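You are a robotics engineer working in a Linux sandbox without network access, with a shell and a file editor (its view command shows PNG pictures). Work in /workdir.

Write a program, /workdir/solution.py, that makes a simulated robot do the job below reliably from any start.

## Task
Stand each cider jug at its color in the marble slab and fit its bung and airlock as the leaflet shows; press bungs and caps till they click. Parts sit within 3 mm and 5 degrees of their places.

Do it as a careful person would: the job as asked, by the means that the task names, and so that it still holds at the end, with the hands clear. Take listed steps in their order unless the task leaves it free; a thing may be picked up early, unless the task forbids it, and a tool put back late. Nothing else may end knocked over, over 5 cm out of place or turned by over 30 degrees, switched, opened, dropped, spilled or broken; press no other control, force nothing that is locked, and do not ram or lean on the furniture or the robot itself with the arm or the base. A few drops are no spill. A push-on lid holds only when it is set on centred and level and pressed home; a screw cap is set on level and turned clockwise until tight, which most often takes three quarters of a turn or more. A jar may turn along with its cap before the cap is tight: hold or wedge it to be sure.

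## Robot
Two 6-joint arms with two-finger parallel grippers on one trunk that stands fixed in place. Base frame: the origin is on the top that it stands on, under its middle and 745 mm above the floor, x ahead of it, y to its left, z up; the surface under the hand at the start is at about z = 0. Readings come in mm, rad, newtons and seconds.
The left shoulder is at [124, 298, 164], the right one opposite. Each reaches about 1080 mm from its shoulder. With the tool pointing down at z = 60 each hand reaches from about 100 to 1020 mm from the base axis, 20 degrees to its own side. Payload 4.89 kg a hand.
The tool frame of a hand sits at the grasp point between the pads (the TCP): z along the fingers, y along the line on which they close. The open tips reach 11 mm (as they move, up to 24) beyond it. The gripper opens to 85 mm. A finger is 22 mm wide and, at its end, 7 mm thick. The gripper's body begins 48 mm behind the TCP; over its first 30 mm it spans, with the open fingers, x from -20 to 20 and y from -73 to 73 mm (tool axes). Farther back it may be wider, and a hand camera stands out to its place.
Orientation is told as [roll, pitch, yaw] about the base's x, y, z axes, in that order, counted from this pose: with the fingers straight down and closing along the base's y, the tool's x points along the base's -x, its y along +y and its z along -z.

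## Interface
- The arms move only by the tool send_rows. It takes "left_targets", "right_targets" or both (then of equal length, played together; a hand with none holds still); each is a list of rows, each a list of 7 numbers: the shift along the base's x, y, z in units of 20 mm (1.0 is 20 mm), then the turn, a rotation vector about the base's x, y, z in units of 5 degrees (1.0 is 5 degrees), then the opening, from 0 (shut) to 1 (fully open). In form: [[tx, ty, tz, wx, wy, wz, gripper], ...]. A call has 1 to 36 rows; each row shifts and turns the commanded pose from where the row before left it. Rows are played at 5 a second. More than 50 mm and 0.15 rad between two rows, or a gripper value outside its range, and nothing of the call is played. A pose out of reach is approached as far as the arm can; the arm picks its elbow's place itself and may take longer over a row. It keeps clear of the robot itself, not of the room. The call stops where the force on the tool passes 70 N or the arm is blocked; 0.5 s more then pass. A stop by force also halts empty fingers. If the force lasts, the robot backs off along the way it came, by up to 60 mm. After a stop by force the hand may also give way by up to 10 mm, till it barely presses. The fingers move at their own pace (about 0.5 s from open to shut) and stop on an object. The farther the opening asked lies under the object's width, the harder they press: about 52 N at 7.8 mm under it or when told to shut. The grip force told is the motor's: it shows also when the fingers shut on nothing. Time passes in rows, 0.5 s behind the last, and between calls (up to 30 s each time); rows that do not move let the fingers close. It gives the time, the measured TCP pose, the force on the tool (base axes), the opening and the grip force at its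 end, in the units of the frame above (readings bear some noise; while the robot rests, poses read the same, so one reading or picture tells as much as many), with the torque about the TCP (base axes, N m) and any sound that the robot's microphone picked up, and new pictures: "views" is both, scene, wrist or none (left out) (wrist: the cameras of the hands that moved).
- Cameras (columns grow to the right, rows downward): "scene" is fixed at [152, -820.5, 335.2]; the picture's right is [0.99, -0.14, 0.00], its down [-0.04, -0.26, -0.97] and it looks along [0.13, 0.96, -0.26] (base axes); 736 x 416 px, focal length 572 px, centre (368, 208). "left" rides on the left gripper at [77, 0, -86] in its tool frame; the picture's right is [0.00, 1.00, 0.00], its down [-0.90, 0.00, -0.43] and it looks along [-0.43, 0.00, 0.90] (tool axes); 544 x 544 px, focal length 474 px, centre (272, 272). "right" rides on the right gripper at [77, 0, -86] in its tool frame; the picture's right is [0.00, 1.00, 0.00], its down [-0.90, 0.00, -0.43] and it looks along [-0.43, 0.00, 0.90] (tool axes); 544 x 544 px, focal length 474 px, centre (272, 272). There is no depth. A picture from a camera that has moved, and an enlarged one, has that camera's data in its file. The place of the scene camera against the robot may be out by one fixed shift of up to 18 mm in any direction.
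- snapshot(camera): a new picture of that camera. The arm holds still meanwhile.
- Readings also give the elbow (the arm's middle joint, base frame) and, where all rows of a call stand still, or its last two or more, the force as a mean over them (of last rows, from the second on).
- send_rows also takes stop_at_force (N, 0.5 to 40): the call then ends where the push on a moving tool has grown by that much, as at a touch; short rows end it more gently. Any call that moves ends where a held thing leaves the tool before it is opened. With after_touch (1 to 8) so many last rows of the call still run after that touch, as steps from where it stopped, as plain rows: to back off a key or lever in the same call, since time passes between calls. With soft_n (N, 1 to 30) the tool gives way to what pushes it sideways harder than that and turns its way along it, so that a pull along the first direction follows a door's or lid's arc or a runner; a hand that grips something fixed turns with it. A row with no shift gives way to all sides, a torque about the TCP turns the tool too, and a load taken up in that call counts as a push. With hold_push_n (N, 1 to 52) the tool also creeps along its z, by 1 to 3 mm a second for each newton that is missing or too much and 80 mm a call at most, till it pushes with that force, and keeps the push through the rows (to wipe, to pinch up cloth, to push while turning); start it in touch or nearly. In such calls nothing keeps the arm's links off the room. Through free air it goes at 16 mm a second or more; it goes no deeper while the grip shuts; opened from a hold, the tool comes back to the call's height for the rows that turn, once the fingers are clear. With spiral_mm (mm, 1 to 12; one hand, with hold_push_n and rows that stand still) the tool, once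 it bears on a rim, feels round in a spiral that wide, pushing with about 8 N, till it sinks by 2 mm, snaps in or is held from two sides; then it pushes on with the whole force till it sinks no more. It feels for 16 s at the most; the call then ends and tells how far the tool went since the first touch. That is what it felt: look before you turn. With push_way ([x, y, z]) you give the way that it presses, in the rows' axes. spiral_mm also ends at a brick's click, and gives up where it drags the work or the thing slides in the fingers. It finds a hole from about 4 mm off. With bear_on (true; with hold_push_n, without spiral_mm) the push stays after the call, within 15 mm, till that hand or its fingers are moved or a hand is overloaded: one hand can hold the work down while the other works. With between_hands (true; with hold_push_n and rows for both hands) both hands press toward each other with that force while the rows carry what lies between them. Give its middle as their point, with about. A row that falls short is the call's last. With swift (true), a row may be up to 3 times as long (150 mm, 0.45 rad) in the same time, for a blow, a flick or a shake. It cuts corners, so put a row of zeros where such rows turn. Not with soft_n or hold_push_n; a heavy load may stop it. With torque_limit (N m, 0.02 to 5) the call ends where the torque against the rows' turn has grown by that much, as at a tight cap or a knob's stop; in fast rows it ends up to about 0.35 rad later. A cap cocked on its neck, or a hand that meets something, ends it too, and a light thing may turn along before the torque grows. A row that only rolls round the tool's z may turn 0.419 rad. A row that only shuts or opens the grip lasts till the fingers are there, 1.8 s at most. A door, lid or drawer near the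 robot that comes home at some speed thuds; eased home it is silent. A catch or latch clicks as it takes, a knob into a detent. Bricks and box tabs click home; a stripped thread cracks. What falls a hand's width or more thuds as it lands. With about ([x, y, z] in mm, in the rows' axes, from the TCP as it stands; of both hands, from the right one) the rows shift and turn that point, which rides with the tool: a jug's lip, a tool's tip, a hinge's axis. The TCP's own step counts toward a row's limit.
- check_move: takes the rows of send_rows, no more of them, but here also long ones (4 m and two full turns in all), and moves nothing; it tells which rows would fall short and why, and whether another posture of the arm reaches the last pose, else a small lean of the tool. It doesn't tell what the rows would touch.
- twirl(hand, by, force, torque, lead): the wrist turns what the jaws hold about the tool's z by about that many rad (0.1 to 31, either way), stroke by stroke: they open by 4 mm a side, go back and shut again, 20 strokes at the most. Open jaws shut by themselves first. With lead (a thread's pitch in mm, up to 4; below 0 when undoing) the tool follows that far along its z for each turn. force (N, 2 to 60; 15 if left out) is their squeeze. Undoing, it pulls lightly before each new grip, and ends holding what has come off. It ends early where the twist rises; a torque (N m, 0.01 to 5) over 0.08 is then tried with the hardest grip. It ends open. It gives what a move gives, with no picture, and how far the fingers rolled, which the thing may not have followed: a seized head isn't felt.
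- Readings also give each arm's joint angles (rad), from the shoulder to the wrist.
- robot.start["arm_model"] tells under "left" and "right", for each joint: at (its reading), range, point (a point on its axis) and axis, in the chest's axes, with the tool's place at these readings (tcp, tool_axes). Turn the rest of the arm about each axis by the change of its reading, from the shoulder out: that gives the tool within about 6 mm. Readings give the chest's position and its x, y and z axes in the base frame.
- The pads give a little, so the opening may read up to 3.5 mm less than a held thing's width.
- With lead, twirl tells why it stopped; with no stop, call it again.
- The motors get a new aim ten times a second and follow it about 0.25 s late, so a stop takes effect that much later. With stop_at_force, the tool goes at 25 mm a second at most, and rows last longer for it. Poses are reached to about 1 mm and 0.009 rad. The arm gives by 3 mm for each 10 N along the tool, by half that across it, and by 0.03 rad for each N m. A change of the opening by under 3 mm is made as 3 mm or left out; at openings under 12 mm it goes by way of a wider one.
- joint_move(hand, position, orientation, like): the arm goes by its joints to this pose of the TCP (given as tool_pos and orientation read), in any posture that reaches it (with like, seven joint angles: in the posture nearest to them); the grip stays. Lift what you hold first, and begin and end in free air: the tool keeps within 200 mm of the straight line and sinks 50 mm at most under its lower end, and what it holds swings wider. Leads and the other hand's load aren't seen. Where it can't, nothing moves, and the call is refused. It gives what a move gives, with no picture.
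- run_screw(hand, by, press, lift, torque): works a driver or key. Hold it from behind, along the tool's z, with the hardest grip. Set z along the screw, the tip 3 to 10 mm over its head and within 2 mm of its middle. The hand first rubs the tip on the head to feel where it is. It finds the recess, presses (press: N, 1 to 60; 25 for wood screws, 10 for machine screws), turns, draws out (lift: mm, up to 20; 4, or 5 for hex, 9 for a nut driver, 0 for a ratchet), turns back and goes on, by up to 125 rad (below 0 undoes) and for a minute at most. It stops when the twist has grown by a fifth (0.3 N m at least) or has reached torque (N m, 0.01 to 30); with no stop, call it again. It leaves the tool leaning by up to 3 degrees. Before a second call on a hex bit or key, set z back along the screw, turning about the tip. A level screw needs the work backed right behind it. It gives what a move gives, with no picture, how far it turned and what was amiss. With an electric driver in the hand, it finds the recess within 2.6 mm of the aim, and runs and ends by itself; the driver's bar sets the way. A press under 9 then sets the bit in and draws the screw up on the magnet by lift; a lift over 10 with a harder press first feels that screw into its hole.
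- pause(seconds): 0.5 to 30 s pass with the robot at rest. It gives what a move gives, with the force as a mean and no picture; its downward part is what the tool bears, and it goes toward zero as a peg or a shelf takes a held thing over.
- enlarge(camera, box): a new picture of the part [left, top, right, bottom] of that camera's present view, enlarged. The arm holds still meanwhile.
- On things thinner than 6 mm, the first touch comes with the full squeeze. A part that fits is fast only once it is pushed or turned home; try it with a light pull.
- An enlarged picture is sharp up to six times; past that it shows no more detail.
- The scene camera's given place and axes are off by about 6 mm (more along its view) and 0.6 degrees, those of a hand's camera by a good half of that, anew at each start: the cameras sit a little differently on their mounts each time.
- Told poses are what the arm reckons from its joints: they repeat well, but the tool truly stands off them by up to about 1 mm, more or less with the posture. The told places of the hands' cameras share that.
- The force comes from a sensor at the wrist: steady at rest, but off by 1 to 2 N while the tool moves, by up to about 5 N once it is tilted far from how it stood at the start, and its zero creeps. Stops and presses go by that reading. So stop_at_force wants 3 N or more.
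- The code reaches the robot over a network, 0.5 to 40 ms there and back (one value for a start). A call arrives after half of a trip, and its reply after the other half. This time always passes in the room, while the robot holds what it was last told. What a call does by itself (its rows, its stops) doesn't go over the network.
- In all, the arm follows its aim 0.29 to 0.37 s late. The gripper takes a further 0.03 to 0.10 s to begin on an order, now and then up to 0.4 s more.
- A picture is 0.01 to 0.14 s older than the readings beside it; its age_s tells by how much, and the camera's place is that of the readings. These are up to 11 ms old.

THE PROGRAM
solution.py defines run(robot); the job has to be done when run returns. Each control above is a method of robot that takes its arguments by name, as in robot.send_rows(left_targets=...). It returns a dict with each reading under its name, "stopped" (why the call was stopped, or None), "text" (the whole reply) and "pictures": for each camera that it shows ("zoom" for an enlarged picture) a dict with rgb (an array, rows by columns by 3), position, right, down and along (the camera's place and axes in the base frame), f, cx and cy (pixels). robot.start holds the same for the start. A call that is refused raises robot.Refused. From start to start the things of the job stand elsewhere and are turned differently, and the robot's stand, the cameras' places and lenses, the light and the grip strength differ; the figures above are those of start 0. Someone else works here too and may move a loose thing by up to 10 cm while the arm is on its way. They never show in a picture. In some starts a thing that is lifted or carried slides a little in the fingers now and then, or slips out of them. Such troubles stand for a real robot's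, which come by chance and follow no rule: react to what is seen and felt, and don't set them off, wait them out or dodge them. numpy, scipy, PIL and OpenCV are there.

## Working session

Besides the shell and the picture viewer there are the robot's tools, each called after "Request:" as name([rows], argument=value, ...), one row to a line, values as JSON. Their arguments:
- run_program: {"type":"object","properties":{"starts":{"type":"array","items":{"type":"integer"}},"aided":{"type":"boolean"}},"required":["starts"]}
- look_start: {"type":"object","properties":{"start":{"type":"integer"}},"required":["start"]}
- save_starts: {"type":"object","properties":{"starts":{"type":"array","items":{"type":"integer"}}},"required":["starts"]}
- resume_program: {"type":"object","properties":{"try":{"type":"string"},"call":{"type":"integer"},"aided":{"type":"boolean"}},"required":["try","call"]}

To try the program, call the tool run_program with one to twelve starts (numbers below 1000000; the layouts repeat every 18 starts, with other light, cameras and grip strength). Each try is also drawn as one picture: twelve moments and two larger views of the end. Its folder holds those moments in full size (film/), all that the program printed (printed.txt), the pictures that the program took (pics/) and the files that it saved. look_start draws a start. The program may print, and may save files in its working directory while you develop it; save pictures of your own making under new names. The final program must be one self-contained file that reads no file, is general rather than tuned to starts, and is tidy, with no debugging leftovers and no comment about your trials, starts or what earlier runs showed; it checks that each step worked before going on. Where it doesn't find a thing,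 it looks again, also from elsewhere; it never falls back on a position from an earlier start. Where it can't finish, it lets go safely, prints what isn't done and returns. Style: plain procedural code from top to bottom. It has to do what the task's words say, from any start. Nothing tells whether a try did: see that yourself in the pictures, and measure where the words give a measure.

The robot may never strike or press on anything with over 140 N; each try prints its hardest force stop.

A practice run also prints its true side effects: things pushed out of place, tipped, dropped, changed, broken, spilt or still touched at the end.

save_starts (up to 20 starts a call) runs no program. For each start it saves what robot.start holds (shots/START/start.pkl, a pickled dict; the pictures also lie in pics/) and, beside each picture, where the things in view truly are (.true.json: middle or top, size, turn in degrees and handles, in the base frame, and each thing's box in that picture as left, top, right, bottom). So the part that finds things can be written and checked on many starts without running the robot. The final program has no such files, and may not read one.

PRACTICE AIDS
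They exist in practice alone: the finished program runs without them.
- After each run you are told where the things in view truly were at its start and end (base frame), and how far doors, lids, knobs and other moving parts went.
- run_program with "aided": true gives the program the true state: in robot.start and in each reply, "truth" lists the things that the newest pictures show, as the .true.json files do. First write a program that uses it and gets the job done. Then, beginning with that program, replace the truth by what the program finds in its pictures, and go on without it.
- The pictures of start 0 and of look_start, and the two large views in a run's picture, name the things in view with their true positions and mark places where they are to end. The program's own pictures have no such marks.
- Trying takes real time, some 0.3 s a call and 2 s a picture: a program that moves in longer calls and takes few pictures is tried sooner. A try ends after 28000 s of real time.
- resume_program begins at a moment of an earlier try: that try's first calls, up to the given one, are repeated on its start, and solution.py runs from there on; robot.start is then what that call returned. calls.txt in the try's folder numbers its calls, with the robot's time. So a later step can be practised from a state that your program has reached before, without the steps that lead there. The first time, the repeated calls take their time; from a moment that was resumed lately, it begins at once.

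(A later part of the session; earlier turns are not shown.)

```bash
cd /workdir; ls; cat core.py
```

```text
__pycache__
aided.py
aided3.py
core.py
cstat.py
devtail.py
exp_head.py
head2.py
ld.py
lib0.py
mk.sh
mont.py
mounts.pkl
pics
runs
shots
solution.py
start0
t1.py
t10.py
t1b.py
t2.py
t3.py
t4.py
t5.py
t6.py
t7.py
t8.py
t9.py
tab.py
v0.py
vis.py
"""Stands two cider jugs in the marble slab and fits each with its bung and airlock.

Each arm serves the board on its own side and finds everything with its hand camera.
The leaflet's order is kept: jugs, bungs, chambers, floats, caps. Units are mm, degrees and newtons.
A thing's place is the middle of its top.
"""
from types import SimpleNamespace

import cv2
import numpy as np
from scipy.optimize import least_squares
from scipy.spatial.transform import Rotation

UP = np.array([0.0, 0.0, 1.0])
TOOL_DOWN = np.diag([-1.0, 1.0, -1.0])
SIDES = {"left": 1, "right": -1}
FULL_OPENING = 85.0
SHUT_TIPS = 23.7        # how far the shut finger tips reach beyond the TCP
CAMERA_BEHIND = 77.0    # how far the hand camera stands out from the tool's axis
TRAVEL = 320.0          # TCP height at which a held part clears everything on the top
SLAB_TOP = 18.0
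RECESS = 55.0           # from the slab's middle to each recess
ATTEMPTS = 4

# stands, seat: height of the top on the board and when fitted.   grip: TCP over the top when held.
# width, squeeze: the part's width and how far under it the fingers are sent.
# base: the part that it goes into.   entry: how deep it goes in.
# proud: how far over its seat it may stop when set in with a light push.
PARTS = {
    "jug": dict(stands=154, seat=148, grip=3.0, width=35, squeeze=9, base=None, entry=12, proud=3.0),
    "bung": dict(stands=60, seat=160, grip=13.7, width=33, squeeze=12, base="jug", entry=16, proud=13.5),
    "chamber": dict(stands=96, seat=208, grip=-2.2, width=34, squeeze=5, base="bung", entry=34, proud=2.0),
    "float": dict(stands=49, seat=200, grip=11.7, width=22, squeeze=5, base="chamber", entry=24, proud=8.0),
    "cap": dict(stands=24, seat=211, grip=12.7, width=40, squeeze=8, base="chamber", entry=9, proud=4.5),
}

# hull: (height, radius) of the rings that make up the silhouette.
# rings: (height, radius, sense) of sharp inner edges.   tone: weights of red, green, blue that rise into the part.
SHAPES = {
    "jug": dict(hull=[(-1, 17), (-50, 37.3), (-55, 39), (-58.8, 39.4)], rings=[(0, 12.3, 1)], tone=(-0.5, -0.6, 0.1)),
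    "bung": dict(hull=[(-1, 16.3), (-12, 16.3)], rings=[(0, 5.9, -1)], tone=(0.7, 0, -1)),
    "chamber": dict(hull=[(-0.5, 17), (-48, 17)], rings=[(-0.5, 17, 1), (-0.5, 15.4, -1)], tone=(-0.6, 0.8, 0.8)),
    "float": dict(hull=[(-2, 11), (-37, 11)], rings=[], tone=(0, 0, 1)),
    "cap": dict(hull=[(-1, 19.6), (-12, 19.6)], rings=[], tone=(1, -1.2, 0)),
}

# (radius, height) along the middle of a jug's handle
HANDLE = np.array([(20, -12.5), (23, -12.3), (26, -13), (29, -15), (32, -18.5), (34.5, -22.5), (36.5, -26.5),
                   (38.5, -32), (40, -33)])


class Trouble(Exception):
    """A step did not work out."""


# ---------------------------------------------------------------- geometry

def heading(yaw):
    return np.array([np.cos(np.radians(yaw)), np.sin(np.radians(yaw)), 0.0])


def turned(yaw, pitch=0.0):
    return Rotation.from_euler("ZY", [yaw, pitch], degrees=True).as_matrix()


def tool_axes(yaw, lean=0.0):
    """The tool pointing down, leaning about the line on which its fingers close."""
    return turned(yaw, lean) @ TOOL_DOWN


def wrap(angle):
    return (angle + 180) % 360 - 180


def at_height(place, height):
    return np.array([place[0], place[1], height], float)


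def apart(one, other):
    return float(np.hypot(one[0] - other[0], one[1] - other[1]))


def ramp(values, low, high):
    return np.clip((values - low) / (high - low), 0, 1)


# ---------------------------------------------------------------- pictures

def camera_of(picture, mount):
    """The camera's place and axes, corrected by its mount's shift and turn."""
    axes = np.array([picture["right"], picture["down"], picture["along"]], float)
    return {"place": np.array(picture["position"], float) + mount[:3] @ axes,
            "axes": Rotation.from_rotvec(mount[3:]).as_matrix() @ axes,
            "f": picture["f"], "centre": np.array([picture["cx"], picture["cy"]]) - 0.5}


def make_view(picture, mount):
    """A picture with its camera and, for each colour of the job, a map of where it shows."""
    rgb = cv2.GaussianBlur(np.asarray(picture["rgb"], np.float32), (0, 0), 0.8)
    red, green, blue = np.moveaxis(np.log(rgb + 8), 2, 0)
    redness, yellowness = red - green, green - blue
    light = rgb.max(axis=2) / max(float(np.percentile(rgb.max(axis=2), 70)), 1.0)
    grey = ramp(np.abs(redness) + np.abs(yellowness), 0.55, 0.25)
    colours = {
        "blue": ramp(yellowness, -0.2, -0.45) * ramp(redness, 0.15, -0.05),
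        "brown": ramp(redness, 0.36, 0.48) * ramp(redness, 1.15, 0.9) * ramp(light, 0.95, 0.75) * ramp(light, 0.08, 0.16),
        "orange": ramp(redness + yellowness, 0.95, 1.3) * ramp(redness, 1.0, 0.8) * ramp(light, 0.45, 0.65),
        "red": ramp(redness, 0.8, 1.15) * ramp(light, 0.15, 0.3),
        "grey": grey * ramp(light, 0.15, 0.3),
        "white": grey * ramp(light, 0.6, 0.95),
        "dark": ramp(light, 0.4, 0.15),
    }
    return {**camera_of(picture, mount), "picture": picture, "rgb": rgb, "colours": colours}


def project(view, points):
    local = (points - view["place"]) @ view["axes"].T
    return view["centre"] + view["f"] * local[..., :2] / np.maximum(local[..., 2:], 1.0)


def sample(image, pixels):
    pixels = pixels.astype(np.float32)
    return cv2.remap(image, pixels[..., 0], pixels[..., 1], cv2.INTER_LINEAR)


def candidates(view, pattern, near, reach, count):
    """The best places near a point for a pattern of coloured rings (height, inner, outer, colour, weight)."""
    cell = 1.5
    half = int((reach + max(ring[2] for ring in pattern)) / cell) + 1
    grid = np.stack(np.meshgrid(*[np.arange(-half, half + 1) * cell] * 2), axis=-1)
    distance = np.linalg.norm(grid, axis=2)
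    score = np.zeros(distance.shape)
    for height, inner, outer, colour, weight in pattern:
        plane = np.dstack([grid + near[:2], np.full(distance.shape, near[2] + height)])
        middle = slice(half - int(outer / cell), half + int(outer / cell) + 1)
        ring = ((distance >= inner) & (distance <= outer))[middle, middle].astype(np.float32)
        score += weight * cv2.filter2D(sample(view["colours"][colour], project(view, plane)), -1, ring / ring.sum())
    score[distance > reach] = -1
    found = []
    for _ in range(count):
        best = np.unravel_index(score.argmax(), score.shape)
        found.append((near + [*grid[best], 0], float(score[best])))
        score[np.linalg.norm(grid - grid[best], axis=2) < 25] = -1
    return found


def contrast(view, pixels, normals, offsets, tone):
    """The relative rise of a tone into an outline at offsets along its normals, and which points are in view."""
    at = pixels[:, None] + offsets[:, None] * normals[:, None]
    outer, inner = sample(view["rgb"], at - normals[:, None]), sample(view["rgb"], at + normals[:, None])
    shown = ((at > 2) & (at < 2 * view["centre"] - 2)).all(axis=(1, 2))
    level = (inner + outer).max(axis=2).mean(axis=1, keepdims=True) / 2
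    return (inner - outer) @ np.array(tone) / (level + 20) * shown[:, None], shown


def fit_outline(view, outline, tone, guess, spread, search):
    """Fits outline(values) -> (points, tangents) to the picture's edges; support is the share that lies on one."""
    guess, spread = np.array(guess, float), np.array(spread, float)
    values = guess.copy()
    for stage, reach in enumerate((search, 5, 3, 2, 1.5)):
        points, tangents = outline(values)
        pixels = project(view, points)
        along = project(view, points + 0.1 * tangents) - pixels
        normals = along[:, ::-1] * [1, -1] / np.linalg.norm(along, axis=1, keepdims=True)
        slopes = 100 * np.stack([((project(view, outline(values + nudge)[0]) - pixels) * normals).sum(axis=1)
                                 for nudge in np.diag(spread / 100)], axis=1)
        offsets = np.arange(-reach, reach + 0.1, 0.25)
        rise, shown = contrast(view, pixels, normals, offsets, tone)
        if stage == 0:
            shifts = np.stack(np.meshgrid(offsets[::2], offsets[::2]), axis=-1).reshape(-1, 2)
            shifts = shifts[np.linalg.norm(shifts, axis=1) <= reach]
            index = np.round((normals @ shifts.T + reach) * 4).astype(int)
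            votes = np.tanh(np.take_along_axis(rise, index, axis=1) / 0.25).sum(axis=0)
            miss, trust = normals @ shifts[votes.argmax()], shown * 1.0
        else:
            miss = offsets[rise.argmax(axis=1)]
            trust = (np.abs(miss) < reach) * ramp(rise.max(axis=1), 0.02, 0.1)
        weight = trust
        for _ in range(5):
            step = np.linalg.solve(slopes.T @ (slopes * weight[:, None]) + np.eye(len(values)),
                                   slopes.T @ (weight * miss) + (guess - values) / spread)
            weight = trust / (1 + ((miss - slopes @ step) / (0.35 * min(reach, 5))) ** 2)
        values = values + step * spread
    good = trust * (np.abs(miss - slopes @ step) < 1)
    return {"values": values, "support": good.sum() / max(shown.sum(), 0.6 * len(shown)), "good": good,
            "edges": pixels + miss[:, None] * normals, "normals": normals}


# ---------------------------------------------------------------- the slab

def slab_outline(values):
    """The long sides and the two colour bars of the slab at (x, y, z, yaw), with the marble to their right."""
    lines = [((-125, 68), (125, 68), 20), ((125, -68), (-125, -68), 20)]
    for x in (-115, 115):
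        lines += [((x + 7.3, -37), (x + 7.3, 37), 20), ((x + 5, 39.7), (x - 5, 39.7), 8),
                  ((x - 7.3, 37), (x - 7.3, -37), 20), ((x - 5, -39.7), (x + 5, -39.7), 8)]
    axes = np.array([heading(values[3]), heading(values[3] + 90)])
    points = np.concatenate([np.linspace(start, end, count) for start, end, count in lines])
    tangents = np.concatenate([np.tile(np.sign(np.subtract(end, start)), (count, 1)) for start, end, count in lines])
    return values[:3] + points @ axes, tangents @ axes


def fit_slab(view, middle, yaw, search=12):
    fit = fit_outline(view, slab_outline, (-0.3, -0.7, 0), [*middle, yaw], [4, 4, 4, 3], search)
    return {**fit, "top": at_height(fit["values"], SLAB_TOP), "yaw": wrap(fit["values"][3])}


def find_slab(view, glaze, near, reach):
    """The slab, found by its empty recess of one colour. Its yaw points to the blue end."""
    pattern = [(-12, 0, 36, glaze, 0.5), (0, 46, 52, "white", 0.5)]
    recess, score = candidates(view, pattern, near, reach + RECESS, 1)[0]
    if score < 0.6:
        return None
    bars = np.array([recess + 60 * heading(yaw) + np.outer(np.arange(-38, 39, 4), heading(yaw + 90)) for yaw in range(360)])
    match = sample(view["colours"][glaze] - view["colours"]["white"], project(view, bars)).mean(axis=1)
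    end = np.convolve(np.tile(match, 3), np.ones(9), "same")[360:720].argmax()
    fits = [fit_slab(view, recess - RECESS * heading(way), way if glaze == "blue" else way + 180)
            for way in (end - 3, end, end + 3)]
    fit = max(fits, key=lambda fit: fit["support"])
    return fit if fit["support"] > 0.45 else None


def solve_mount(sightings):
    """The camera's shift and turn on its mount that make views of the slab from several sides agree."""
    def misses(unknown):
        points = slab_outline([*unknown[6:8], SLAB_TOP + 0.8, unknown[8]])[0]
        rows = [((project(camera_of(picture, unknown[:6]), points) - fit["edges"]) * fit["normals"]).sum(axis=1) * fit["good"]
                for picture, fit in sightings]
        return np.concatenate(rows + [unknown[:6] / [2, 2, 4, 0.003, 0.003, 0.003]])

    start = np.concatenate([np.zeros(6), sightings[0][1]["values"][[0, 1, 3]]])
    result = least_squares(misses, start, x_scale=[1, 1, 1, 0.003, 0.003, 0.003, 1, 1, 0.3])
    return result.x[:6], float(np.sqrt(np.mean(result.fun ** 2)))


# ---------------------------------------------------------------- the parts

def round_outline(view, shape, top, yaw, values):
    """The silhouette and sharp rings of a round part whose top is shifted (ahead, left, up) and pitched."""
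    top = top + turned(yaw) @ values[:3]
    axes = turned(yaw, values[3])
    eye = (view["place"] - top) @ axes
    outward = np.array([heading(angle) for angle in range(0, 360, 4)])
    around = np.cross(UP, outward)
    heights, radii = np.array(shape["hull"], float).T
    scale = eye[2] / (eye[2] - heights)
    ring = (np.outer(outward @ eye, 1 - scale) + radii * scale).argmax(axis=1)
    points, tangents = [outward * radii[ring, None] + UP * heights[ring, None]], [around]
    for height, radius, sense in shape["rings"]:
        points.append((outward * radius + UP * height)[::2])
        tangents.append(sense * around[::2])
    return top + np.concatenate(points) @ axes.T, np.concatenate(tangents) @ axes.T


def fit_part(view, kind, top, yaw=0.0, spread=(4, 4, 0.1, 0.01), search=14):
    fit = fit_outline(view, lambda values: round_outline(view, SHAPES[kind], top, yaw, values),
                      SHAPES[kind]["tone"], np.zeros(4), spread, search)
    return {**fit, "top": top + turned(yaw) @ fit["values"][:3], "pitch": fit["values"][3]}


def fit_standing(view, kind, top):
    """An upright part near a place, at that height unless its size in the picture clearly tells another."""
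    level = fit_part(view, kind, top)
    free = fit_part(view, kind, top, spread=(4, 4, 8, 0.01))
    return free if abs(free["top"][2] - top[2]) > 4 and free["support"] > level["support"] + 0.1 else level


def colour_pattern(kind, glaze):
    return {"jug": [(-45, 22, 35, glaze, 1), (-60, 47, 54, glaze, -0.7), (0, 0, 8, "dark", 0.3)],
            "bung": [(0, 8, 14.5, "orange", 1), (-6, 22, 27, "orange", -1), (0, 0, 4, "orange", -0.5)],
            "chamber": [(-24, 0, 14, "grey", 1), (-24, 27, 33, "grey", -0.7), (-20, 0, 8, "white", -0.2)],
            "float": [(0, 0, 9, "white", 1), (0, 15, 19, "white", -0.7)],
            "cap": [(0, 0, 17, "red", 1), (-6, 25, 30, "red", -1)]}[kind]


def find_part(view, kind, glaze, near, reach):
    """The upright part of this kind that is best seen within reach of a place."""
    least = 0.1 if kind == "chamber" else 0.5
    fits = [{**fit_standing(view, kind, top), "score": score}
            for top, score in candidates(view, colour_pattern(kind, glaze), near, reach, 6) if score > least]
    return max((fit for fit in fits if fit["support"] > 0.5), key=lambda fit: fit["support"] + fit["score"] / 2, default=None)


def find_fitted(view, kind, glaze, near, reach):
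    """A part that sits on top of the jug of this colour in the slab (or that jug itself)."""
    lip, score = candidates(view, colour_pattern("jug", glaze), at_height(near, PARTS["jug"]["seat"]), reach, 1)[0]
< truncated lines 321-382 >
...place, axes=None, step=40.0):
    """A move through free air."""
    through = send(arm, place, arm.axes if axes is None else axes, step)
    if arm.taken and not holds(arm):
        raise Trouble("it slipped out of the fingers")
    if not through or np.linalg.norm(measured(arm)[0] - place) > 6:
        raise Trouble("the arm did not get through")


def set_fingers(arm, opening):
    arm.opening = opening
    send(arm, arm.place, arm.axes, rest=2)


def travel(arm, place, axes):
    """Goes straight up to the travelling height and then over a place."""
    if abs(arm.place[2] - TRAVEL) > 3:
        move(arm, at_height(arm.place, TRAVEL), step=30)
    move(arm, at_height(place, TRAVEL), axes, step=30 if arm.taken else 45)


def in_reach(arm, poses):
    rows, place, axes = [], arm.place, arm.axes
    for next_place, next_axes in poses:
        rows.append(make_row(next_place - place, Rotation.from_matrix(next_axes @ axes.T).as_rotvec(), arm.opening))
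        place, axes = next_place, next_axes
    return "every row is in reach" in arm.robot.check_move(**{arm.hand + "_targets": rows})["text"]


def park(arm):
    travel(arm, [330, 520 * SIDES[arm.hand]], tool_axes(0))


# ---------------------------------------------------------------- looking

def look(arm):
    reply = arm.robot.snapshot(camera=arm.hand)
    return make_view(reply["pictures"][arm.hand], arm.mount)


def seek(arm, name, find, near, yaw, ahead):
    """Looks for a thing from over a place, then from around it; ends with it that far ahead of the camera."""
    stand_off = (CAMERA_BEHIND - ahead) * heading(yaw)
    for around in ((0, 0), (-60, 0), (70, 0), (0, 110), (0, -110), (90, 130), (90, -130), (-70, 130), (-70, -130)):
        spot, reach = near + [*around, 0], 140
        for _ in range(3):
            if not in_reach(arm, [(at_height(arm.place, TRAVEL), arm.axes), (at_height(spot + stand_off, TRAVEL), tool_axes(yaw))]):
                break
            travel(arm, spot + stand_off, tool_axes(yaw))
            view = look(arm)
            found = find(view, spot, reach)
            if found is None:
                break
            if apart(found["top"], spot) < 25:
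                return {**found, "view": view}
            spot, reach = at_height(found["top"], near[2]), 40
    raise Trouble(f"the {name} is not to be seen")


def calibrate(arm, near):
    """Finds the slab and, by looking at it from several sides and heights, how the camera sits on the hand."""
    slab = seek(arm, "slab", lambda view, spot, reach: find_slab(view, "blue", spot, reach), near, 0, CAMERA_BEHIND)
    pictures = [slab["view"]["picture"]]
    for height, yaw in ((300, -45), (210, -45), (210, 45), (210, 135), (300, 135)):
        move(arm, at_height(slab["top"], height), tool_axes(-SIDES[arm.hand] * yaw))
        pictures.append(look(arm)["picture"])
    for _ in range(2):
        views = [make_view(picture, arm.mount) for picture in pictures]
        fits = [find_slab(view, "blue", slab["top"], 20) or find_slab(view, "brown", slab["top"], 20) for view in views]
        sightings = [(picture, fit) for picture, fit in zip(pictures, fits) if fit]
        mount, error = solve_mount(sightings) if len(sightings) >= 5 else (None, np.inf)
        if error > 1.0:
            raise Trouble("the views of the slab do not agree")
        arm.mount = mount
    arm.slab = sightings[0][1]


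def survey(arm, glazes):
    """Finds the jug on this arm's side of the slab and notes where to look for the other parts of its board."""
    def find_jug(view, spot, reach):
        jugs = [(find_part(view, "jug", glaze, spot, reach), glaze) for glaze in glazes]
        return max(({**jug, "glaze": glaze} for jug, glaze in jugs if jug), key=lambda jug: jug["score"], default=None)

    beside = at_height(arm.slab["top"] + [50, 290 * SIDES[arm.hand], 0], PARTS["jug"]["stands"])
    jug = seek(arm, "jug", find_jug, beside, 0, CAMERA_BEHIND)
    arm.glaze = jug["glaze"]
    arm.last_seen = {kind: at_height(jug["top"] - [55, 45, 0], part["stands"]) for kind, part in PARTS.items()}
    arm.last_seen["jug"] = jug["top"]


def recess_of(arm):
    return arm.slab["top"] + RECESS * heading(arm.slab["yaw"]) * (1 if arm.glaze == "blue" else -1)


def locate_part(arm, kind):
    """Where a part stands now and which way it faces. The small parts face the way that their board does."""
    found = seek(arm, kind, lambda view, spot, reach: find_part(view, kind, arm.glaze, spot, reach),
                 arm.last_seen[kind], 0, 50 if kind == "jug" else CAMERA_BEHIND)
    arm.last_seen[kind] = top = found["top"]
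    if kind == "jug":
        return top, handle_yaw(found["view"], top, 0, 180)
    if kind == "bung":
        chamber = find_part(found["view"], "chamber", arm.glaze, at_height(top, PARTS["chamber"]["stands"]), 75)
        if chamber and abs(apart(chamber["top"], top) - 63) < 4:
            arm.last_seen["chamber"] = chamber["top"]
            arm.board_yaw = np.degrees(np.arctan2(*(top - chamber["top"])[1::-1]))
    return top, arm.board_yaw


def locate_fitted(arm, kind, yaw):
    """Where a part sits on this arm's jug in the slab."""
    found = seek(arm, kind + " in the slab", lambda view, spot, reach: find_fitted(view, kind, arm.glaze, spot, reach),
                 at_height(arm.axis, PARTS[kind]["seat"]), yaw, 35)
    arm.axis = found["top"]
    return found


def locate_seat(arm, kind, yaw):
    """Where the held part's top is to be let go."""
    if kind == "jug":
        arm.slab = seek(arm, "slab", lambda view, spot, reach: find_slab(view, arm.glaze, spot, reach),
                        arm.slab["top"], wrap(2 * arm.slab["yaw"] + 180) / 2, 15)
        arm.axis = recess_of(arm)
    else:
        locate_fitted(arm, PARTS[kind]["base"], yaw)
    if kind == "float":
        return at_height(arm.axis, PARTS["chamber"]["seat"] + 1.5 + SHUT_TIPS - PARTS["float"]["grip"])
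    return at_height(arm.axis, PARTS[kind]["seat"])


# ---------------------------------------------------------------- taking a part

def grasp_pose(kind, top, yaw, lean):
    """The tool's pose with its pads' ends on a part; a lean keeps the ends where they are, a little higher."""
    axes = tool_axes(yaw, lean)
    return top + UP * (PARTS[kind]["grip"] - 19 + lean / 6) - 19 * axes[:, 2], axes


def choose_grasp(arm, kind, top, facing):
    """The tool's turn against the part, and its lean, with which the arm reaches both the part and its seat.

    The fingers keep off a jug's handle, and stand askew to the row of small parts to keep off the neighbours.
    """
    if kind == "jug":
        options = [(180, 0), (0, 0)]
    else:
        options = [(twist, lean) for lean in (0, 4, 8, 12, 16, 20) for twist in (45, 135)]
    seat = at_height(recess_of(arm), PARTS[kind]["seat"])
    for twist, lean in options:
        start, axes = grasp_pose(kind, top, facing + twist, lean)
        end, end_axes = grasp_pose(kind, seat, arm.slab["yaw"] + twist, lean)
        over = (at_height(start, TRAVEL), axes)
        margin = [(start + nudge, axes) for nudge in ([-3, -3, -2], [-3, 3, -2], [0, 0, 0])]
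        if in_reach(arm, [over, *margin, over, (at_height(end, TRAVEL), end_axes), (end, end_axes)]):
            return twist, lean
    raise Trouble("it is out of reach")


def take(arm, kind):
    """Finds a part, grips it and lifts it to the travelling height. Returns the tool's twist and lean against it."""
    part = PARTS[kind]
    arm.opening = part["width"] + 22
    top, facing = locate_part(arm, kind)
    twist, lean = choose_grasp(arm, kind, top, facing)
    place, axes = grasp_pose(kind, top, facing + twist, lean)
    travel(arm, place, axes)
    move(arm, at_height(place, top[2] + 50))
    view = look(arm)
    close = fit_standing(view, kind, top)
    if close["support"] < 0.45 or apart(close["top"], top) > 6:
        raise Trouble("it is no longer where it was seen")
    arm.last_seen[kind] = top = close["top"]
    if kind == "jug" and twist:
        facing = handle_yaw(view, top, facing, 8)
    place, axes = grasp_pose(kind, top, facing + twist, lean)
    move(arm, at_height(place, top[2] + 32), axes)
    if not send(arm, place, axes, stop_at_force=8) and arm.place[2] > place[2] + 2:
        raise Trouble("the fingers met something on the way down")
    set_fingers(arm, part["width"] - part["squeeze"])
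    if not holds(arm):
        raise Trouble("the fingers shut on nothing")
    arm.taken = (arm.place, arm.axes)
    move(arm, arm.place + 45 * UP, step=15)
    move(arm, at_height(arm.place, TRAVEL), step=30)
    return twist, lean


def let_go(arm, kind):
    arm.taken = None
    set_fingers(arm, PARTS[kind]["width"] + 22)
    move(arm, arm.place + 38 * UP, step=20)


# ---------------------------------------------------------------- fitting a part

def measure_hold(arm, kind, yaw, twist, lean):
    """Sees how the part now sits in the fingers.

    Returns the tool's axes that stand it upright and facing right, and the way from the TCP to its top then.
    """
    view = look(arm)
    place, axes = measured(arm)
    expected = place - grasp_pose(kind, np.zeros(3), yaw, lean)[0]
    fit = fit_part(view, kind, expected, yaw, (4, 1, 4, 4), 24)
    if abs(fit["pitch"]) < 4:
        fit = {**fit_part(view, kind, fit["top"], yaw, (4, 1, 4, 0.01), 6), "pitch": 0.0}
    if fit["support"] < 0.35:
        return tool_axes(yaw, lean), expected - place
    swing = wrap(handle_yaw(view, fit["top"], yaw - twist, 15) - yaw + twist) if kind == "jug" and twist else 0.0
    upright = tool_axes(yaw - swing, lean - fit["pitch"])
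    return upright, upright @ tool_axes(yaw, lean).T @ (fit["top"] - place)


def set_in(arm, kind, twist, lean):
    """Lowers the held part into its place with a light push, and lets go once it has gone in far enough."""
    part = PARTS[kind]
    for _ in range(5):
        seat = locate_seat(arm, kind, arm.slab["yaw"] + twist)
        yaw = arm.slab["yaw"] + twist
        clear = (part["entry"] + 12) * UP
        place, axes = grasp_pose(kind, seat, yaw, lean)
        travel(arm, place, axes)
        move(arm, place + clear, step=25)
        axes, to_top = measure_hold(arm, kind, yaw, twist, lean)
        place = at_height(seat - to_top, place[2]) if kind == "float" else seat - to_top
        move(arm, place + clear - 6 * UP, axes)
        arm.clicked = False
        send(arm, place - (0 if kind == "float" else 4) * UP, axes, step=3, stop_at_force=9 if kind == "bung" else 6)
        if not holds(arm):
            raise Trouble("it slipped out of the fingers")
        proud = measured(arm)[0][2] - place[2]
        loose = kind == "bung" and proud < 3 and not arm.clicked
        if proud < part["proud"] and not loose:
            let_go(arm, kind)
            return
        move(arm, place + clear, step=10)
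        if loose:
            twist += 30 if twist < 90 else -30
    raise Trouble("it does not go in")


def press_home(arm, kind):
    """Presses on a bung or cap with the shut finger tips, harder step by step, till it clicks."""
    home = at_height(arm.axis, PARTS[kind]["seat"] + SHUT_TIPS)
    axes = tool_axes(arm.slab["yaw"] + 45)
    move(arm, home + 30 * UP, axes)
    set_fingers(arm, 0)
    for _ in range(2):
        if not arm.clicked:
            if send(arm, home - 5 * UP, axes, step=3, stop_at_force=5):
                raise Trouble("it is not there to be pressed")
            for _ in range(20):
                if not send(arm, arm.place - 2.5 * UP, axes) or arm.clicked or push_felt(arm) > 62:
                    break
            move(arm, home + 30 * UP, step=20)
    if not arm.clicked:
        raise Trouble("it did not click")


def check_fitted(arm, kind):
    """Looks at a part that has been let go: it has to sit at its height, and a jug's handle point to the blue end."""
    axis = arm.axis
    found = locate_fitted(arm, kind, arm.slab["yaw"] + (180 if kind == "jug" else 45))
    seen = fit_standing(found["view"], kind, found["top"])
    arm.last_seen[kind] = seen["top"]
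    if seen["top"][2] > PARTS[kind]["seat"] + 6:
        raise Trouble("it sits too high")
    if kind == "jug" and apart(found["top"], axis) < 10:
        if abs(wrap(handle_yaw(found["view"], found["top"], arm.slab["yaw"], 40) - arm.slab["yaw"])) > 3:
            raise Trouble("its handle points the wrong way")


def back_off(arm, kind):
    """Ends an attempt safely: a part that is still held goes back to where it was taken from."""
    taken, arm.taken = arm.taken, None
    send(arm, at_height(arm.place, TRAVEL), arm.axes, step=25)
    if taken and holds(arm):
        place, axes = taken
        send(arm, at_height(place, TRAVEL), axes, step=30)
        send(arm, place + 45 * UP, axes, step=25)
        send(arm, place - 3 * UP, axes, step=3, stop_at_force=6)
        set_fingers(arm, PARTS[kind]["width"] + 22)
        send(arm, at_height(arm.place, TRAVEL), arm.axes, step=25)


def fit_one(arm, kind):
    """Takes one part to its place, trying afresh where a step goes wrong. Tells whether it is there."""
    for _ in range(ATTEMPTS):
        try:
            twist, lean = take(arm, kind)
            set_in(arm, kind, twist, lean)
            if kind in ("bung", "cap"):
                press_home(arm, kind)
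            else:
                check_fitted(arm, kind)
            return True
        except (Trouble, arm.robot.Refused) as trouble:
            print(f"{arm.glaze} {kind}: {trouble}")
            back_off(arm, kind)
    return False


# ---------------------------------------------------------------- the job

def make_arm(robot, hand):
    arm = SimpleNamespace(robot=robot, hand=hand, reply=robot.start, opening=FULL_OPENING, mount=np.zeros(6),
                          taken=None, clicked=False, glaze=None, board_yaw=-90.0, done=[])
    arm.place, arm.axes = measured(arm)
    return arm


def prepare(arm, glazes):
    """Gets an arm ready: its camera is calibrated on the slab, and the jug that it serves is known."""
    for _ in range(ATTEMPTS):
        try:
            calibrate(arm, np.array([310.0, 80.0, SLAB_TOP]))
            survey(arm, glazes)
            glazes.remove(arm.glaze)
            return
        except (Trouble, arm.robot.Refused) as trouble:
            print(f"{arm.hand} arm: {trouble}")


def run(robot):
    arms = [make_arm(robot, hand) for hand in SIDES]
    glazes = ["blue", "brown"]
    for arm in arms:
        park(arm)
    for arm in arms:
        prepare(arm, glazes)
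        park(arm)
    for step, kind in enumerate(PARTS):
        for arm in arms:
            if arm.glaze and len(arm.done) == step:
                if fit_one(arm, kind):
                    arm.done.append(kind)
                park(arm)
    missing = [f"{glaze} {kind}" for glaze in ("blue", "brown") for kind in PARTS
               if not any(arm.glaze == glaze and kind in arm.done for arm in arms)]
    print("Not done: " + ", ".join(missing) if missing else "Both jugs stand in the slab with bungs and airlocks fitted.")
```

```bash
cd /workdir; cat devtail.py; cat ld.py; cat mk.sh; cat runs/016_start1/out.txt | cut -c1-220 | head -150
```

```text
# ================= DEV HARNESS (logging only) =================
import pickle as _pickle, sys as _sys, time as _time
_F=open('out.txt','w'); _LOG=[]; _T={'t':0,'truth':[],'kind':'','pics':0}
def _say(*a): print(f"[{_T['t']:.0f}]",*a,file=_F,flush=True)
def _r(x): return np.round(np.asarray(x,float),1).tolist()
_NM={'jug':'stoneware','bung':'bung','chamber':'chamber','float':'float','cap':'airlock cap','slab':'slab'}
def _true(kind,near):
    c=[t for t in _T['truth'] if _NM[kind] in t['name']]
    if not c: return None,None
    t=min(c,key=lambda t:apart(t['centre'],near))
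    return np.array([*t['centre'][:2],t['foot_top_z'][1]])-(heading(t['yaw']) if kind=='jug' else 0),t
def _cmp(kind,top):
    p,t=_true(kind,top)
    return '' if t is None else f"err {_r(top-p)} tyaw {t['yaw']} tilt {t['tilt']}"
class _Robot:
    def __init__(s,r): s.r=r; s.start=r.start; s.Refused=r.Refused
    def __getattr__(s,n):
        def f(**k):
            r=getattr(s.r,n)(**k)
            _T['t']=r.get('t',_T['t']); _T['truth']=r.get('truth',_T['truth']); _T['calls']=_T.get('calls',0)+1
            if n=='send_rows':
                ex=[l[:100] for l in r['text'].split('\n') if not l.startswith(('left_','right_','chest','t:','left joints','right joints','stops so far')) and 'as much as was asked' not in l]
                if ex: _say('   !!',ex)
            if r.get('pictures'):
                st=[f.f_code.co_name for f in _frames()]
                for h,p in r['pictures'].items():
                    _LOG.append({**{a:b for a,b in r.items() if a!='pictures'},'hand':h,'tag':_T['kind']+' '+'/'.join(x for x in st[::-1] if x in('calibrate','survey','locate_part','take','locate_seat','measure_hold','check_fitted','press_home','recover')),'call':_T['calls'],'mount':_T.get('arms',{}).get(h) and _T['arms'][h].mount,'pictures':{h:{**p,'rgb':cv2.imencode('.jpg',p['rgb'],[1,97,cv2.IMWRITE_JPEG_SAMPLING_FACTOR,cv2.IMWRITE_JPEG_SAMPLING_FACTOR_444])[1]}}})
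            return r
        return f
def _frames():
    f=_sys._getframe()
    while f: yield f; f=f.f_back
def _wrap(name,after):
    fn=globals()[name]
    def w(*a,**k):
        out=fn(*a,**k); after(out,*a); return out
    globals()[name]=w
_wrap('make_arm',lambda o,*a:_T.setdefault('arms',{}).update({o.hand:o}))
_wrap('solve_mount',lambda o,*a:_say('mount',_r(o[0][:3]),np.degrees(o[0][3:]).round(2),round(o[1],2),len(a[0])))
_wrap('seek',lambda o,arm,name,*a:_say(f'#{len(_LOG)-1} seek',name,_r(o['top']),'sup %.2f'%o['support'],_cmp(name.split()[0],o['top']),round(o.get('yaw',0),1) or ''))
_wrap('choose_grasp',lambda o,arm,kind,top,facing:_say('grasp',o,'facing %.1f'%facing))
_wrap('handle_yaw',lambda o,v,top,*a:_say('handle %.1f'%o,_cmp('jug',top)))
def _hold(o,arm,kind,yaw,twist,lean):
    p=measured(arm)[0]; n=-grasp_pose(kind,np.zeros(3),yaw,lean)[0]
    _say(f'#{len(_LOG)-1} hold: slide',_r((o[1]-n)@turned(yaw)),'turn',_r(Rotation.from_matrix(o[0]@tool_axes(yaw,lean).T).as_rotvec(degrees=True)),'sup %.2f'%_T['sup'],'w',arm.reply[arm.hand+'_gripper_width'],_cmp(kind,p+o[1]))
_wrap('measure_hold',_hold)
_wrap('fit_part',lambda o,*a:_T.update(sup=o['support']))
def _sf(o,view,kind,top):
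    if _sys._getframe(2).f_code.co_name in('take','check_fitted'): _say(f'#{len(_LOG)-1} close',_r(o['top']-top),'sup %.2f'%o['support'],_cmp(kind,o['top']))
_wrap('fit_standing',_sf)
_send=send
def send(arm,place,axes,step=40.0,rest=0,**o):
    out=_send(arm,place,axes,step,rest,**o); r=arm.reply; h=arm.hand
    if o.get('stop_at_force') and (not out or o['stop_at_force']!=8): _say('  guard',o['stop_at_force'],'through' if out else 'stopped','off',_r(measured(arm)[0]-place),'F',r[h+'_ft_force'])
    if _sys._getframe(1).f_code.co_name=='press_home' and not o:
        _T['F']=_T.get('F',[])+[round(push_felt(arm))]
        if arm.clicked or not out: _say('  press',_T.pop('F'),'z',r[h+'_tool_pos'][2],arm.clicked)
    return out
_fit_one=fit_one
def fit_one(arm,kind):
    _T['kind']=kind; _say('=====',arm.hand,kind,'call',_T['calls']); return _fit_one(arm,kind)
_wrap('back_off',lambda o,*a:None)
_print=print
def print(*a,**k):
    if not k: _say('PRINT',*a)
    _print(*a,**k)
_run=run
def run(robot):
    try: _run(_Robot(robot))
    finally: _pickle.dump(_LOG,open('log.pkl','wb'))
import pickle,cv2,numpy as np
def load(run):
    L=pickle.load(open(f'/workdir/runs/{run}/log.pkl','rb'))
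    for r in L:
        for p in r['pictures'].values(): p['rgb']=cv2.imdecode(p['rgb'],1)
    return L
def sheet(ims,out,cols=4,scale=1.0,labels=None):
    ims=[cv2.resize(i,None,fx=scale,fy=scale,interpolation=cv2.INTER_AREA) if scale!=1 else i.copy() for i in ims]
    h=max(i.shape[0] for i in ims); w=max(i.shape[1] for i in ims)
    M=np.zeros((h*((len(ims)+cols-1)//cols),w*cols,3),np.uint8)
    for k,i in enumerate(ims):
        if i.ndim==2: i=np.dstack([i]*3)
        i=np.ascontiguousarray(i)
        if labels: cv2.putText(i,str(labels[k]),(3,12),0,0.42,(0,255,0),1)
        M[k//cols*h:k//cols*h+i.shape[0],k%cols*w:k%cols*w+i.shape[1]]=i
    cv2.imwrite(out,M[:,:,::-1])
cd /workdir; cat core.py devtail.py > solution.py; python3 -m py_compile solution.py
[10] #0 seek slab [325.6, 62.5, 18.0] sup 1.00 err [-2.4, 0.5, 0.0] tyaw -65.0 tilt 0 -64.9
[21] mount [-2.0, -2.0, 9.4] [-0.03 -0.09 -0.07] 0.5 6
[21] mount [-2.0, -1.9, 9.4] [-0.05 -0.1  -0.06] 0.49 6
[28] #7 seek jug [373.3, 388.2, 154.0] sup 0.91 err [-0.1, 0.3, 0.0] tyaw -57.0 tilt 0 
[33] #8 seek slab [331.0, 70.1, 18.0] sup 1.00 err [3.0, 8.1, 0.0] tyaw -65.0 tilt 0 -64.8
[44] mount [-4.6, -1.6, 2.5] [-0.31  0.43  0.01] 0.45 6
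[44] mount [-4.5, -1.8, 2.5] [-0.3   0.45  0.03] 0.43 6
[51] #15 seek jug [370.4, -194.0, 154.0] sup 0.84 err [1.0, 1.2, 0.0] tyaw -55.0 tilt 0 
[53] ===== left jug call 46
[54] #16 seek jug [373.5, 386.9, 154.0] sup 0.92 err [0.0, -0.9, 0.0] tyaw -57.0 tilt 0 
[54] handle -55.5 err [0.0, -0.9, 0.0] tyaw -57.0 tilt 0
[54] grasp (180, 0) facing -55.5
[60] #17 close [-0.7, 1.2, 0.1] sup 0.66 err [-0.6, 0.3, 0.1] tyaw -57.0 tilt 0
[60] handle -57.0 err [-0.6, 0.3, 0.1] tyaw -57.0 tilt 0
[70] #18 seek slab [327.0, 61.8, 18.0] sup 0.94 err [-1.0, -0.2, 0.0] tyaw -65.0 tilt 0 -65.0
[75] #19 hold: slide [0.0, 0.0, 0.0] turn [0.0, 0.0, 0.0] sup 0.29 w 34.0 err [-0.7, 0.3, 5.4] tyaw -67.0 tilt 0
[78]   guard 6 stopped off [-0.4, 0.7, 9.2] F [0.3, -0.5, -4.9]
[84] #20 seek slab [327.3, 62.3, 18.0] sup 0.94 err [-0.7, 0.3, 0.0] tyaw -65.0 tilt 0 -65.0
[89] handle -66.0 err [-0.8, -0.0, 1.8] tyaw -67.0 tilt 0
[89] #21 hold: slide [0.1, 0.2, -3.2] turn [0.0, 0.0, 1.0] sup 0.40 w 34.0 err [-0.8, -0.0, 1.8] tyaw -67.0 tilt 0
[92]   guard 6 stopped off [0.7, 0.1, 6.5] F [0.4, -0.1, -5.3]
[97] #22 seek jug in the slab [350.6, 14.0, 148.0] sup 0.77 err [-1.0, 1.0, 0.0] tyaw -66.0 tilt 0 
[97] #22 close [0.0, -0.0, 0.0] sup 0.79 err [-0.9, 1.0, 0.0] tyaw -66.0 tilt 0
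[97] handle -64.5 err [-1.0, 1.0, 0.0] tyaw -66.0 tilt 0
[101] ===== right jug call 83
[103] #23 seek jug [371.2, -193.9, 154.0] sup 0.81 err [1.8, 1.3, -0.0] tyaw -55.0 tilt 0 
[103] handle -53.0 err [1.8, 1.3, -0.0] tyaw -55.0 tilt 0
[103] grasp (180, 0) facing -53.0
[108] #24 close [-1.2, -0.9, 0.1] sup 0.82 err [0.5, 0.4, 0.1] tyaw -55.0 tilt 0
[108] handle -54.5 err [0.5, 0.4, 0.1] tyaw -55.0 tilt 0
[119] #25 seek slab [329.1, 62.3, 18.0] sup 0.83 err [1.1, 0.3, 0.0] tyaw -65.0 tilt 0 -65.0
[124] handle -65.0 err [-0.2, 0.1, 0.6] tyaw -65.0 tilt 0
[124] #26 hold: slide [-0.8, 0.2, 0.4] turn [0.0, 0.0, 0.0] sup 0.71 w 34.0 err [-0.2, 0.1, 0.6] tyaw -65.0 tilt 0
[127]   guard 6 stopped off [-0.8, 0.2, 5.2] F [0.0, 0.3, -5.0]
[132] #27 seek jug in the slab [304.3, 112.9, 148.0] sup 0.69 err [-0.3, 1.0, -0.0] tyaw -66.0 tilt 0 
[132] #27 close [-0.0, -0.0, -0.0] sup 0.69 err [-0.3, 1.0, -0.0] tyaw -66.0 tilt 0
[132] handle -67.0 err [-0.3, 1.0, -0.0] tyaw -66.0 tilt 0
[136] ===== left bung call 110
[138] #29 seek bung [271.4, 351.4, 60.0] sup 0.70 err [-0.6, 0.4, -0.0] tyaw -92.0 tilt 0 
[138] grasp (45, 0) facing -92.2
[142] #30 close [0.8, -1.2, 0.0] sup 0.72 err [0.2, -0.7, -0.0] tyaw -92.0 tilt 0
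[153] #31 seek jug in the slab [351.8, 12.2, 148.0] sup 0.75 err [0.2, -0.7, -0.0] tyaw -66.0 tilt 0 
[156] #32 hold: slide [1.4, -0.7, -2.9] turn [0.0, 0.0, 0.0] sup 0.42 w 28.9 err [1.9, -1.0, -2.9] tyaw -65.0 tilt 0
[160]   guard 9 stopped off [0.6, -0.2, 7.4] F [0.5, -0.2, -1.2]
[168]   guard 5 stopped off [0.8, -0.2, 12.1] F [0.6, 0.3, 0.4]
[175]    !! ['heard: snap']
[175]   press [3, 9, 14, 18, 23, 27, 32, 30] z 183.9 True
[180] ===== right bung call 149
[184] #34 seek bung [270.2, -235.1, 60.0] sup 0.68 err [0.2, -0.1, -0.0] tyaw -90.0 tilt 0 
[184] grasp (45, 0) facing -90.1
[187] #35 close [0.7, 0.1, -0.0] sup 0.72 err [0.9, -0.0, -0.0] tyaw -90.0 tilt 0
[198] #36 seek jug in the slab [305.5, 111.3, 148.0] sup 0.69 err [0.9, -0.7, -0.0] tyaw -66.0 tilt 0 
[201] #37 hold: slide [1.6, 0.5, -2.4] turn [0.0, 0.0, 0.0] sup 0.48 w 29.6 err [2.7, 0.7, -2.0] tyaw -65.0 tilt 0
[204]   guard 9 stopped off [0.1, -0.3, 8.0] F [0.2, -0.2, 0.5]
[212]   guard 5 stopped off [-0.0, 0.2, 11.0] F [-0.8, -0.1, 0.9]
[217]    !! ['heard: snap']
[217]   press [5, 10, 15, 18, 20, 20] z 184.4 True
[224] ===== left chamber call 186
[225] #38 seek chamber [274.2, 413.4, 96.0] sup 0.69 err [-0.8, -0.6, 0.0] tyaw -92.0 tilt 0 
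[225] grasp (45, 0) facing -92.2
[229] #39 close [-0.2, -0.7, 0.0] sup 0.92 err [-1.0, -1.2, 0.0] tyaw -92.0 tilt 0
[240] #40 seek bung in the slab [351.6, 11.7, 160.0] sup 0.79 err [-0.4, -1.3, 0.0] tyaw -66.0 tilt 0 
[243] #41 hold: slide [-0.2, -0.8, 0.1] turn [0.0, 0.0, 0.0] sup 0.59 w 32.6 err [0.4, -1.2, -0.2] tyaw -65.0 tilt 0
[248]   guard 6 stopped off [0.2, -0.3, 4.1] F [-0.1, -0.1, 1.1]
[252] #42 seek chamber in the slab [352.4, 11.8, 208.0] sup 0.77 err [0.4, -0.2, 0.0] tyaw -65.0 tilt 0 
[252] #42 close [-0.0, 0.0, 0.0] sup 0.77 err [0.4, -0.2, 0.0] tyaw -65.0 tilt 0
[255] ===== right chamber call 213
[258] #43 seek chamber [271.0, -170.8, 96.0] sup 0.90 err [1.0, 1.2, 0.0] tyaw -90.0 tilt 0 
[258] grasp (45, 0) facing -90.1
[261] #44 close [0.1, -1.1, -0.0] sup 1.00 err [1.2, 0.1, 0.0] tyaw -90.0 tilt 0
[272] #45 seek bung in the slab [304.8, 111.0, 160.0] sup 0.72 err [0.8, 0.0, 0.0] tyaw -65.0 tilt 1 
[274] #46 hold: slide [0.6, 0.3, 4.1] turn [0.0, 0.0, 0.0] sup 0.54 w 32.6 err [0.7, 0.3, -0.1] tyaw -65.0 tilt 0
[279]   guard 6 stopped off [0.1, 0.1, 4.2] F [-0.4, 0.0, 1.3]
[284] #47 seek chamber in the slab [304.9, 111.0, 208.0] sup 0.74 err [0.9, -0.0, 0.0] tyaw -65.0 tilt 0 
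[284] #47 close [-0.0, 0.0, 0.0] sup 0.73 err [0.9, -0.0, 0.0] tyaw -65.0 tilt 0
[287] ===== left float call 240
[290] #49 seek float [369.5, 281.5, 49.0] sup 1.00 err [-0.5, -0.5, -0.0] tyaw -92.0 tilt 0 
[290] grasp (45, 0) facing -92.2
[294] #50 close [-0.4, 0.3, 0.0] sup 0.94 err [-0.9, -0.2, -0.0] tyaw -92.0 tilt 0
[304] #51 seek chamber in the slab [351.7, 11.1, 208.0] sup 0.77 err [-0.3, -0.9, 0.0] tyaw -65.0 tilt 0 
[306] #52 hold: slide [-0.5, -0.8, 1.6] turn [0.0, 0.0, 0.0] sup 0.47 w 22.1 err [-0.2, -0.6, 0.6] tyaw -65.0 tilt 0
[310]   guard 6 through off [0.7, 0.3, -0.1] F [1.0, -0.7, 0.7]
[314] #53 seek float in the slab [352.9, 11.6, 200.0] sup 0.67 err [0.9, -0.4, 0.0] tyaw -65.0 tilt 0 
[314] #53 close [-0.0, -0.0, 0.0] sup 0.67 err [0.9, -0.4, 0.0] tyaw -65.0 tilt 0
[317] ===== right float call 270
[320] #55 seek float [370.9, -301.1, 49.0] sup 0.99 err [0.9, -1.1, -0.0] tyaw -90.0 tilt 0 
[320] grasp (45, 0) facing -90.1
[324] #56 close [0.5, 0.9, 0.0] sup 0.96 err [1.4, -0.2, 0.0] tyaw -90.0 tilt 0
[335] #57 seek chamber in the slab [304.4, 111.4, 208.0] sup 0.74 err [0.4, 0.4, 0.0] tyaw -65.0 tilt 0 
[338] #58 hold: slide [-0.7, 0.3, 0.1] turn [0.0, 0.0, 0.0] sup 0.62 w 22.1 err [0.1, 0.7, 0.8] tyaw -65.0 tilt 0
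[341]   guard 6 through off [0.3, -0.5, 0.1] F [0.3, 0.0, 1.0]
[346] #59 seek float in the slab [305.6, 110.2, 200.0] sup 0.70 err [1.6, 0.2, -0.0] tyaw -65.0 tilt 0 
[346] #59 close [0.0, 0.0, -0.0] sup 0.70 err [1.6, 0.3, -0.0] tyaw -65.0 tilt 0
[349] ===== left cap call 300
[352] #61 seek cap [273.4, 277.6, 24.0] sup 0.94 err [-0.6, -0.4, -0.0] tyaw -92.0 tilt 0 
[352] grasp (45, 0) facing -92.2
[356] #62 close [0.6, -0.6, 0.0] sup 1.00 err [-0.0, -1.0, -0.0] tyaw -92.0 tilt 0
[367] #63 seek chamber in the slab [351.6, 10.9, 208.0] sup 0.70 err [-0.4, -1.1, 0.0] tyaw -65.0 tilt 0 
[369] #64 hold: slide [-0.2, -0.7, 2.3] turn [0.0, 0.0, 0.0] sup 0.77 w 39.1 err [-0.0, -1.2, -0.4] tyaw -66.0 tilt 0
[372]   guard 6 stopped off [0.5, 0.1, 5.3] F [-0.1, -0.5, 1.4]
[380]   guard 5 stopped off [-0.0, 0.2, 6.4] F [-0.3, -0.3, 1.2]
[384]    !! ['heard: snap']
[384]   press [5, 11, 16, 21, 25] z 234.2 True
[390] ===== right cap call 336
[393] #66 seek cap [277.5, -309.5, 14.5] sup 1.00 err [2.5, -1.5, -9.5] tyaw -90.0 tilt 0 
[393] grasp (45, 4) facing -90.1
[397] #67 close [4.0, -3.0, -0.0] sup 0.40 err [6.5, -4.5, -9.6] tyaw -90.0 tilt 0
[397] PRINT brown cap: it is no longer where it was seen
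[402] #68 seek cap [278.2, -308.2, 14.5] sup 1.00 err [3.2, -0.2, -9.5] tyaw -90.0 tilt 0 
[402] grasp (45, 4) facing -90.1
[406] #69 close [3.9, -4.8, -0.0] sup 0.38 err [7.1, -5.0, -9.5] tyaw -90.0 tilt 0
[406] PRINT brown cap: it is no longer where it was seen
[411] #70 seek cap [278.0, -308.2, 14.5] sup 1.00 err [3.0, -0.2, -9.5] tyaw -90.0 tilt 0 
[411] grasp (45, 4) facing -90.1
[415] #71 close [3.7, -4.9, -0.0] sup 0.39 err [6.7, -5.1, -9.5] tyaw -90.0 tilt 0
[415] PRINT brown cap: it is no longer where it was seen
[420] #72 seek cap [278.1, -308.2, 14.5] sup 1.00 err [3.1, -0.2, -9.5] tyaw -90.0 tilt 0 
[420] grasp (45, 4) facing -90.1
[424] #73 close [3.9, -4.9, -0.0] sup 0.42 err [7.0, -5.1, -9.5] tyaw -90.0 tilt 0
[424] PRINT brown cap: it is no longer where it was seen
[429] PRINT Not done: brown cap
```

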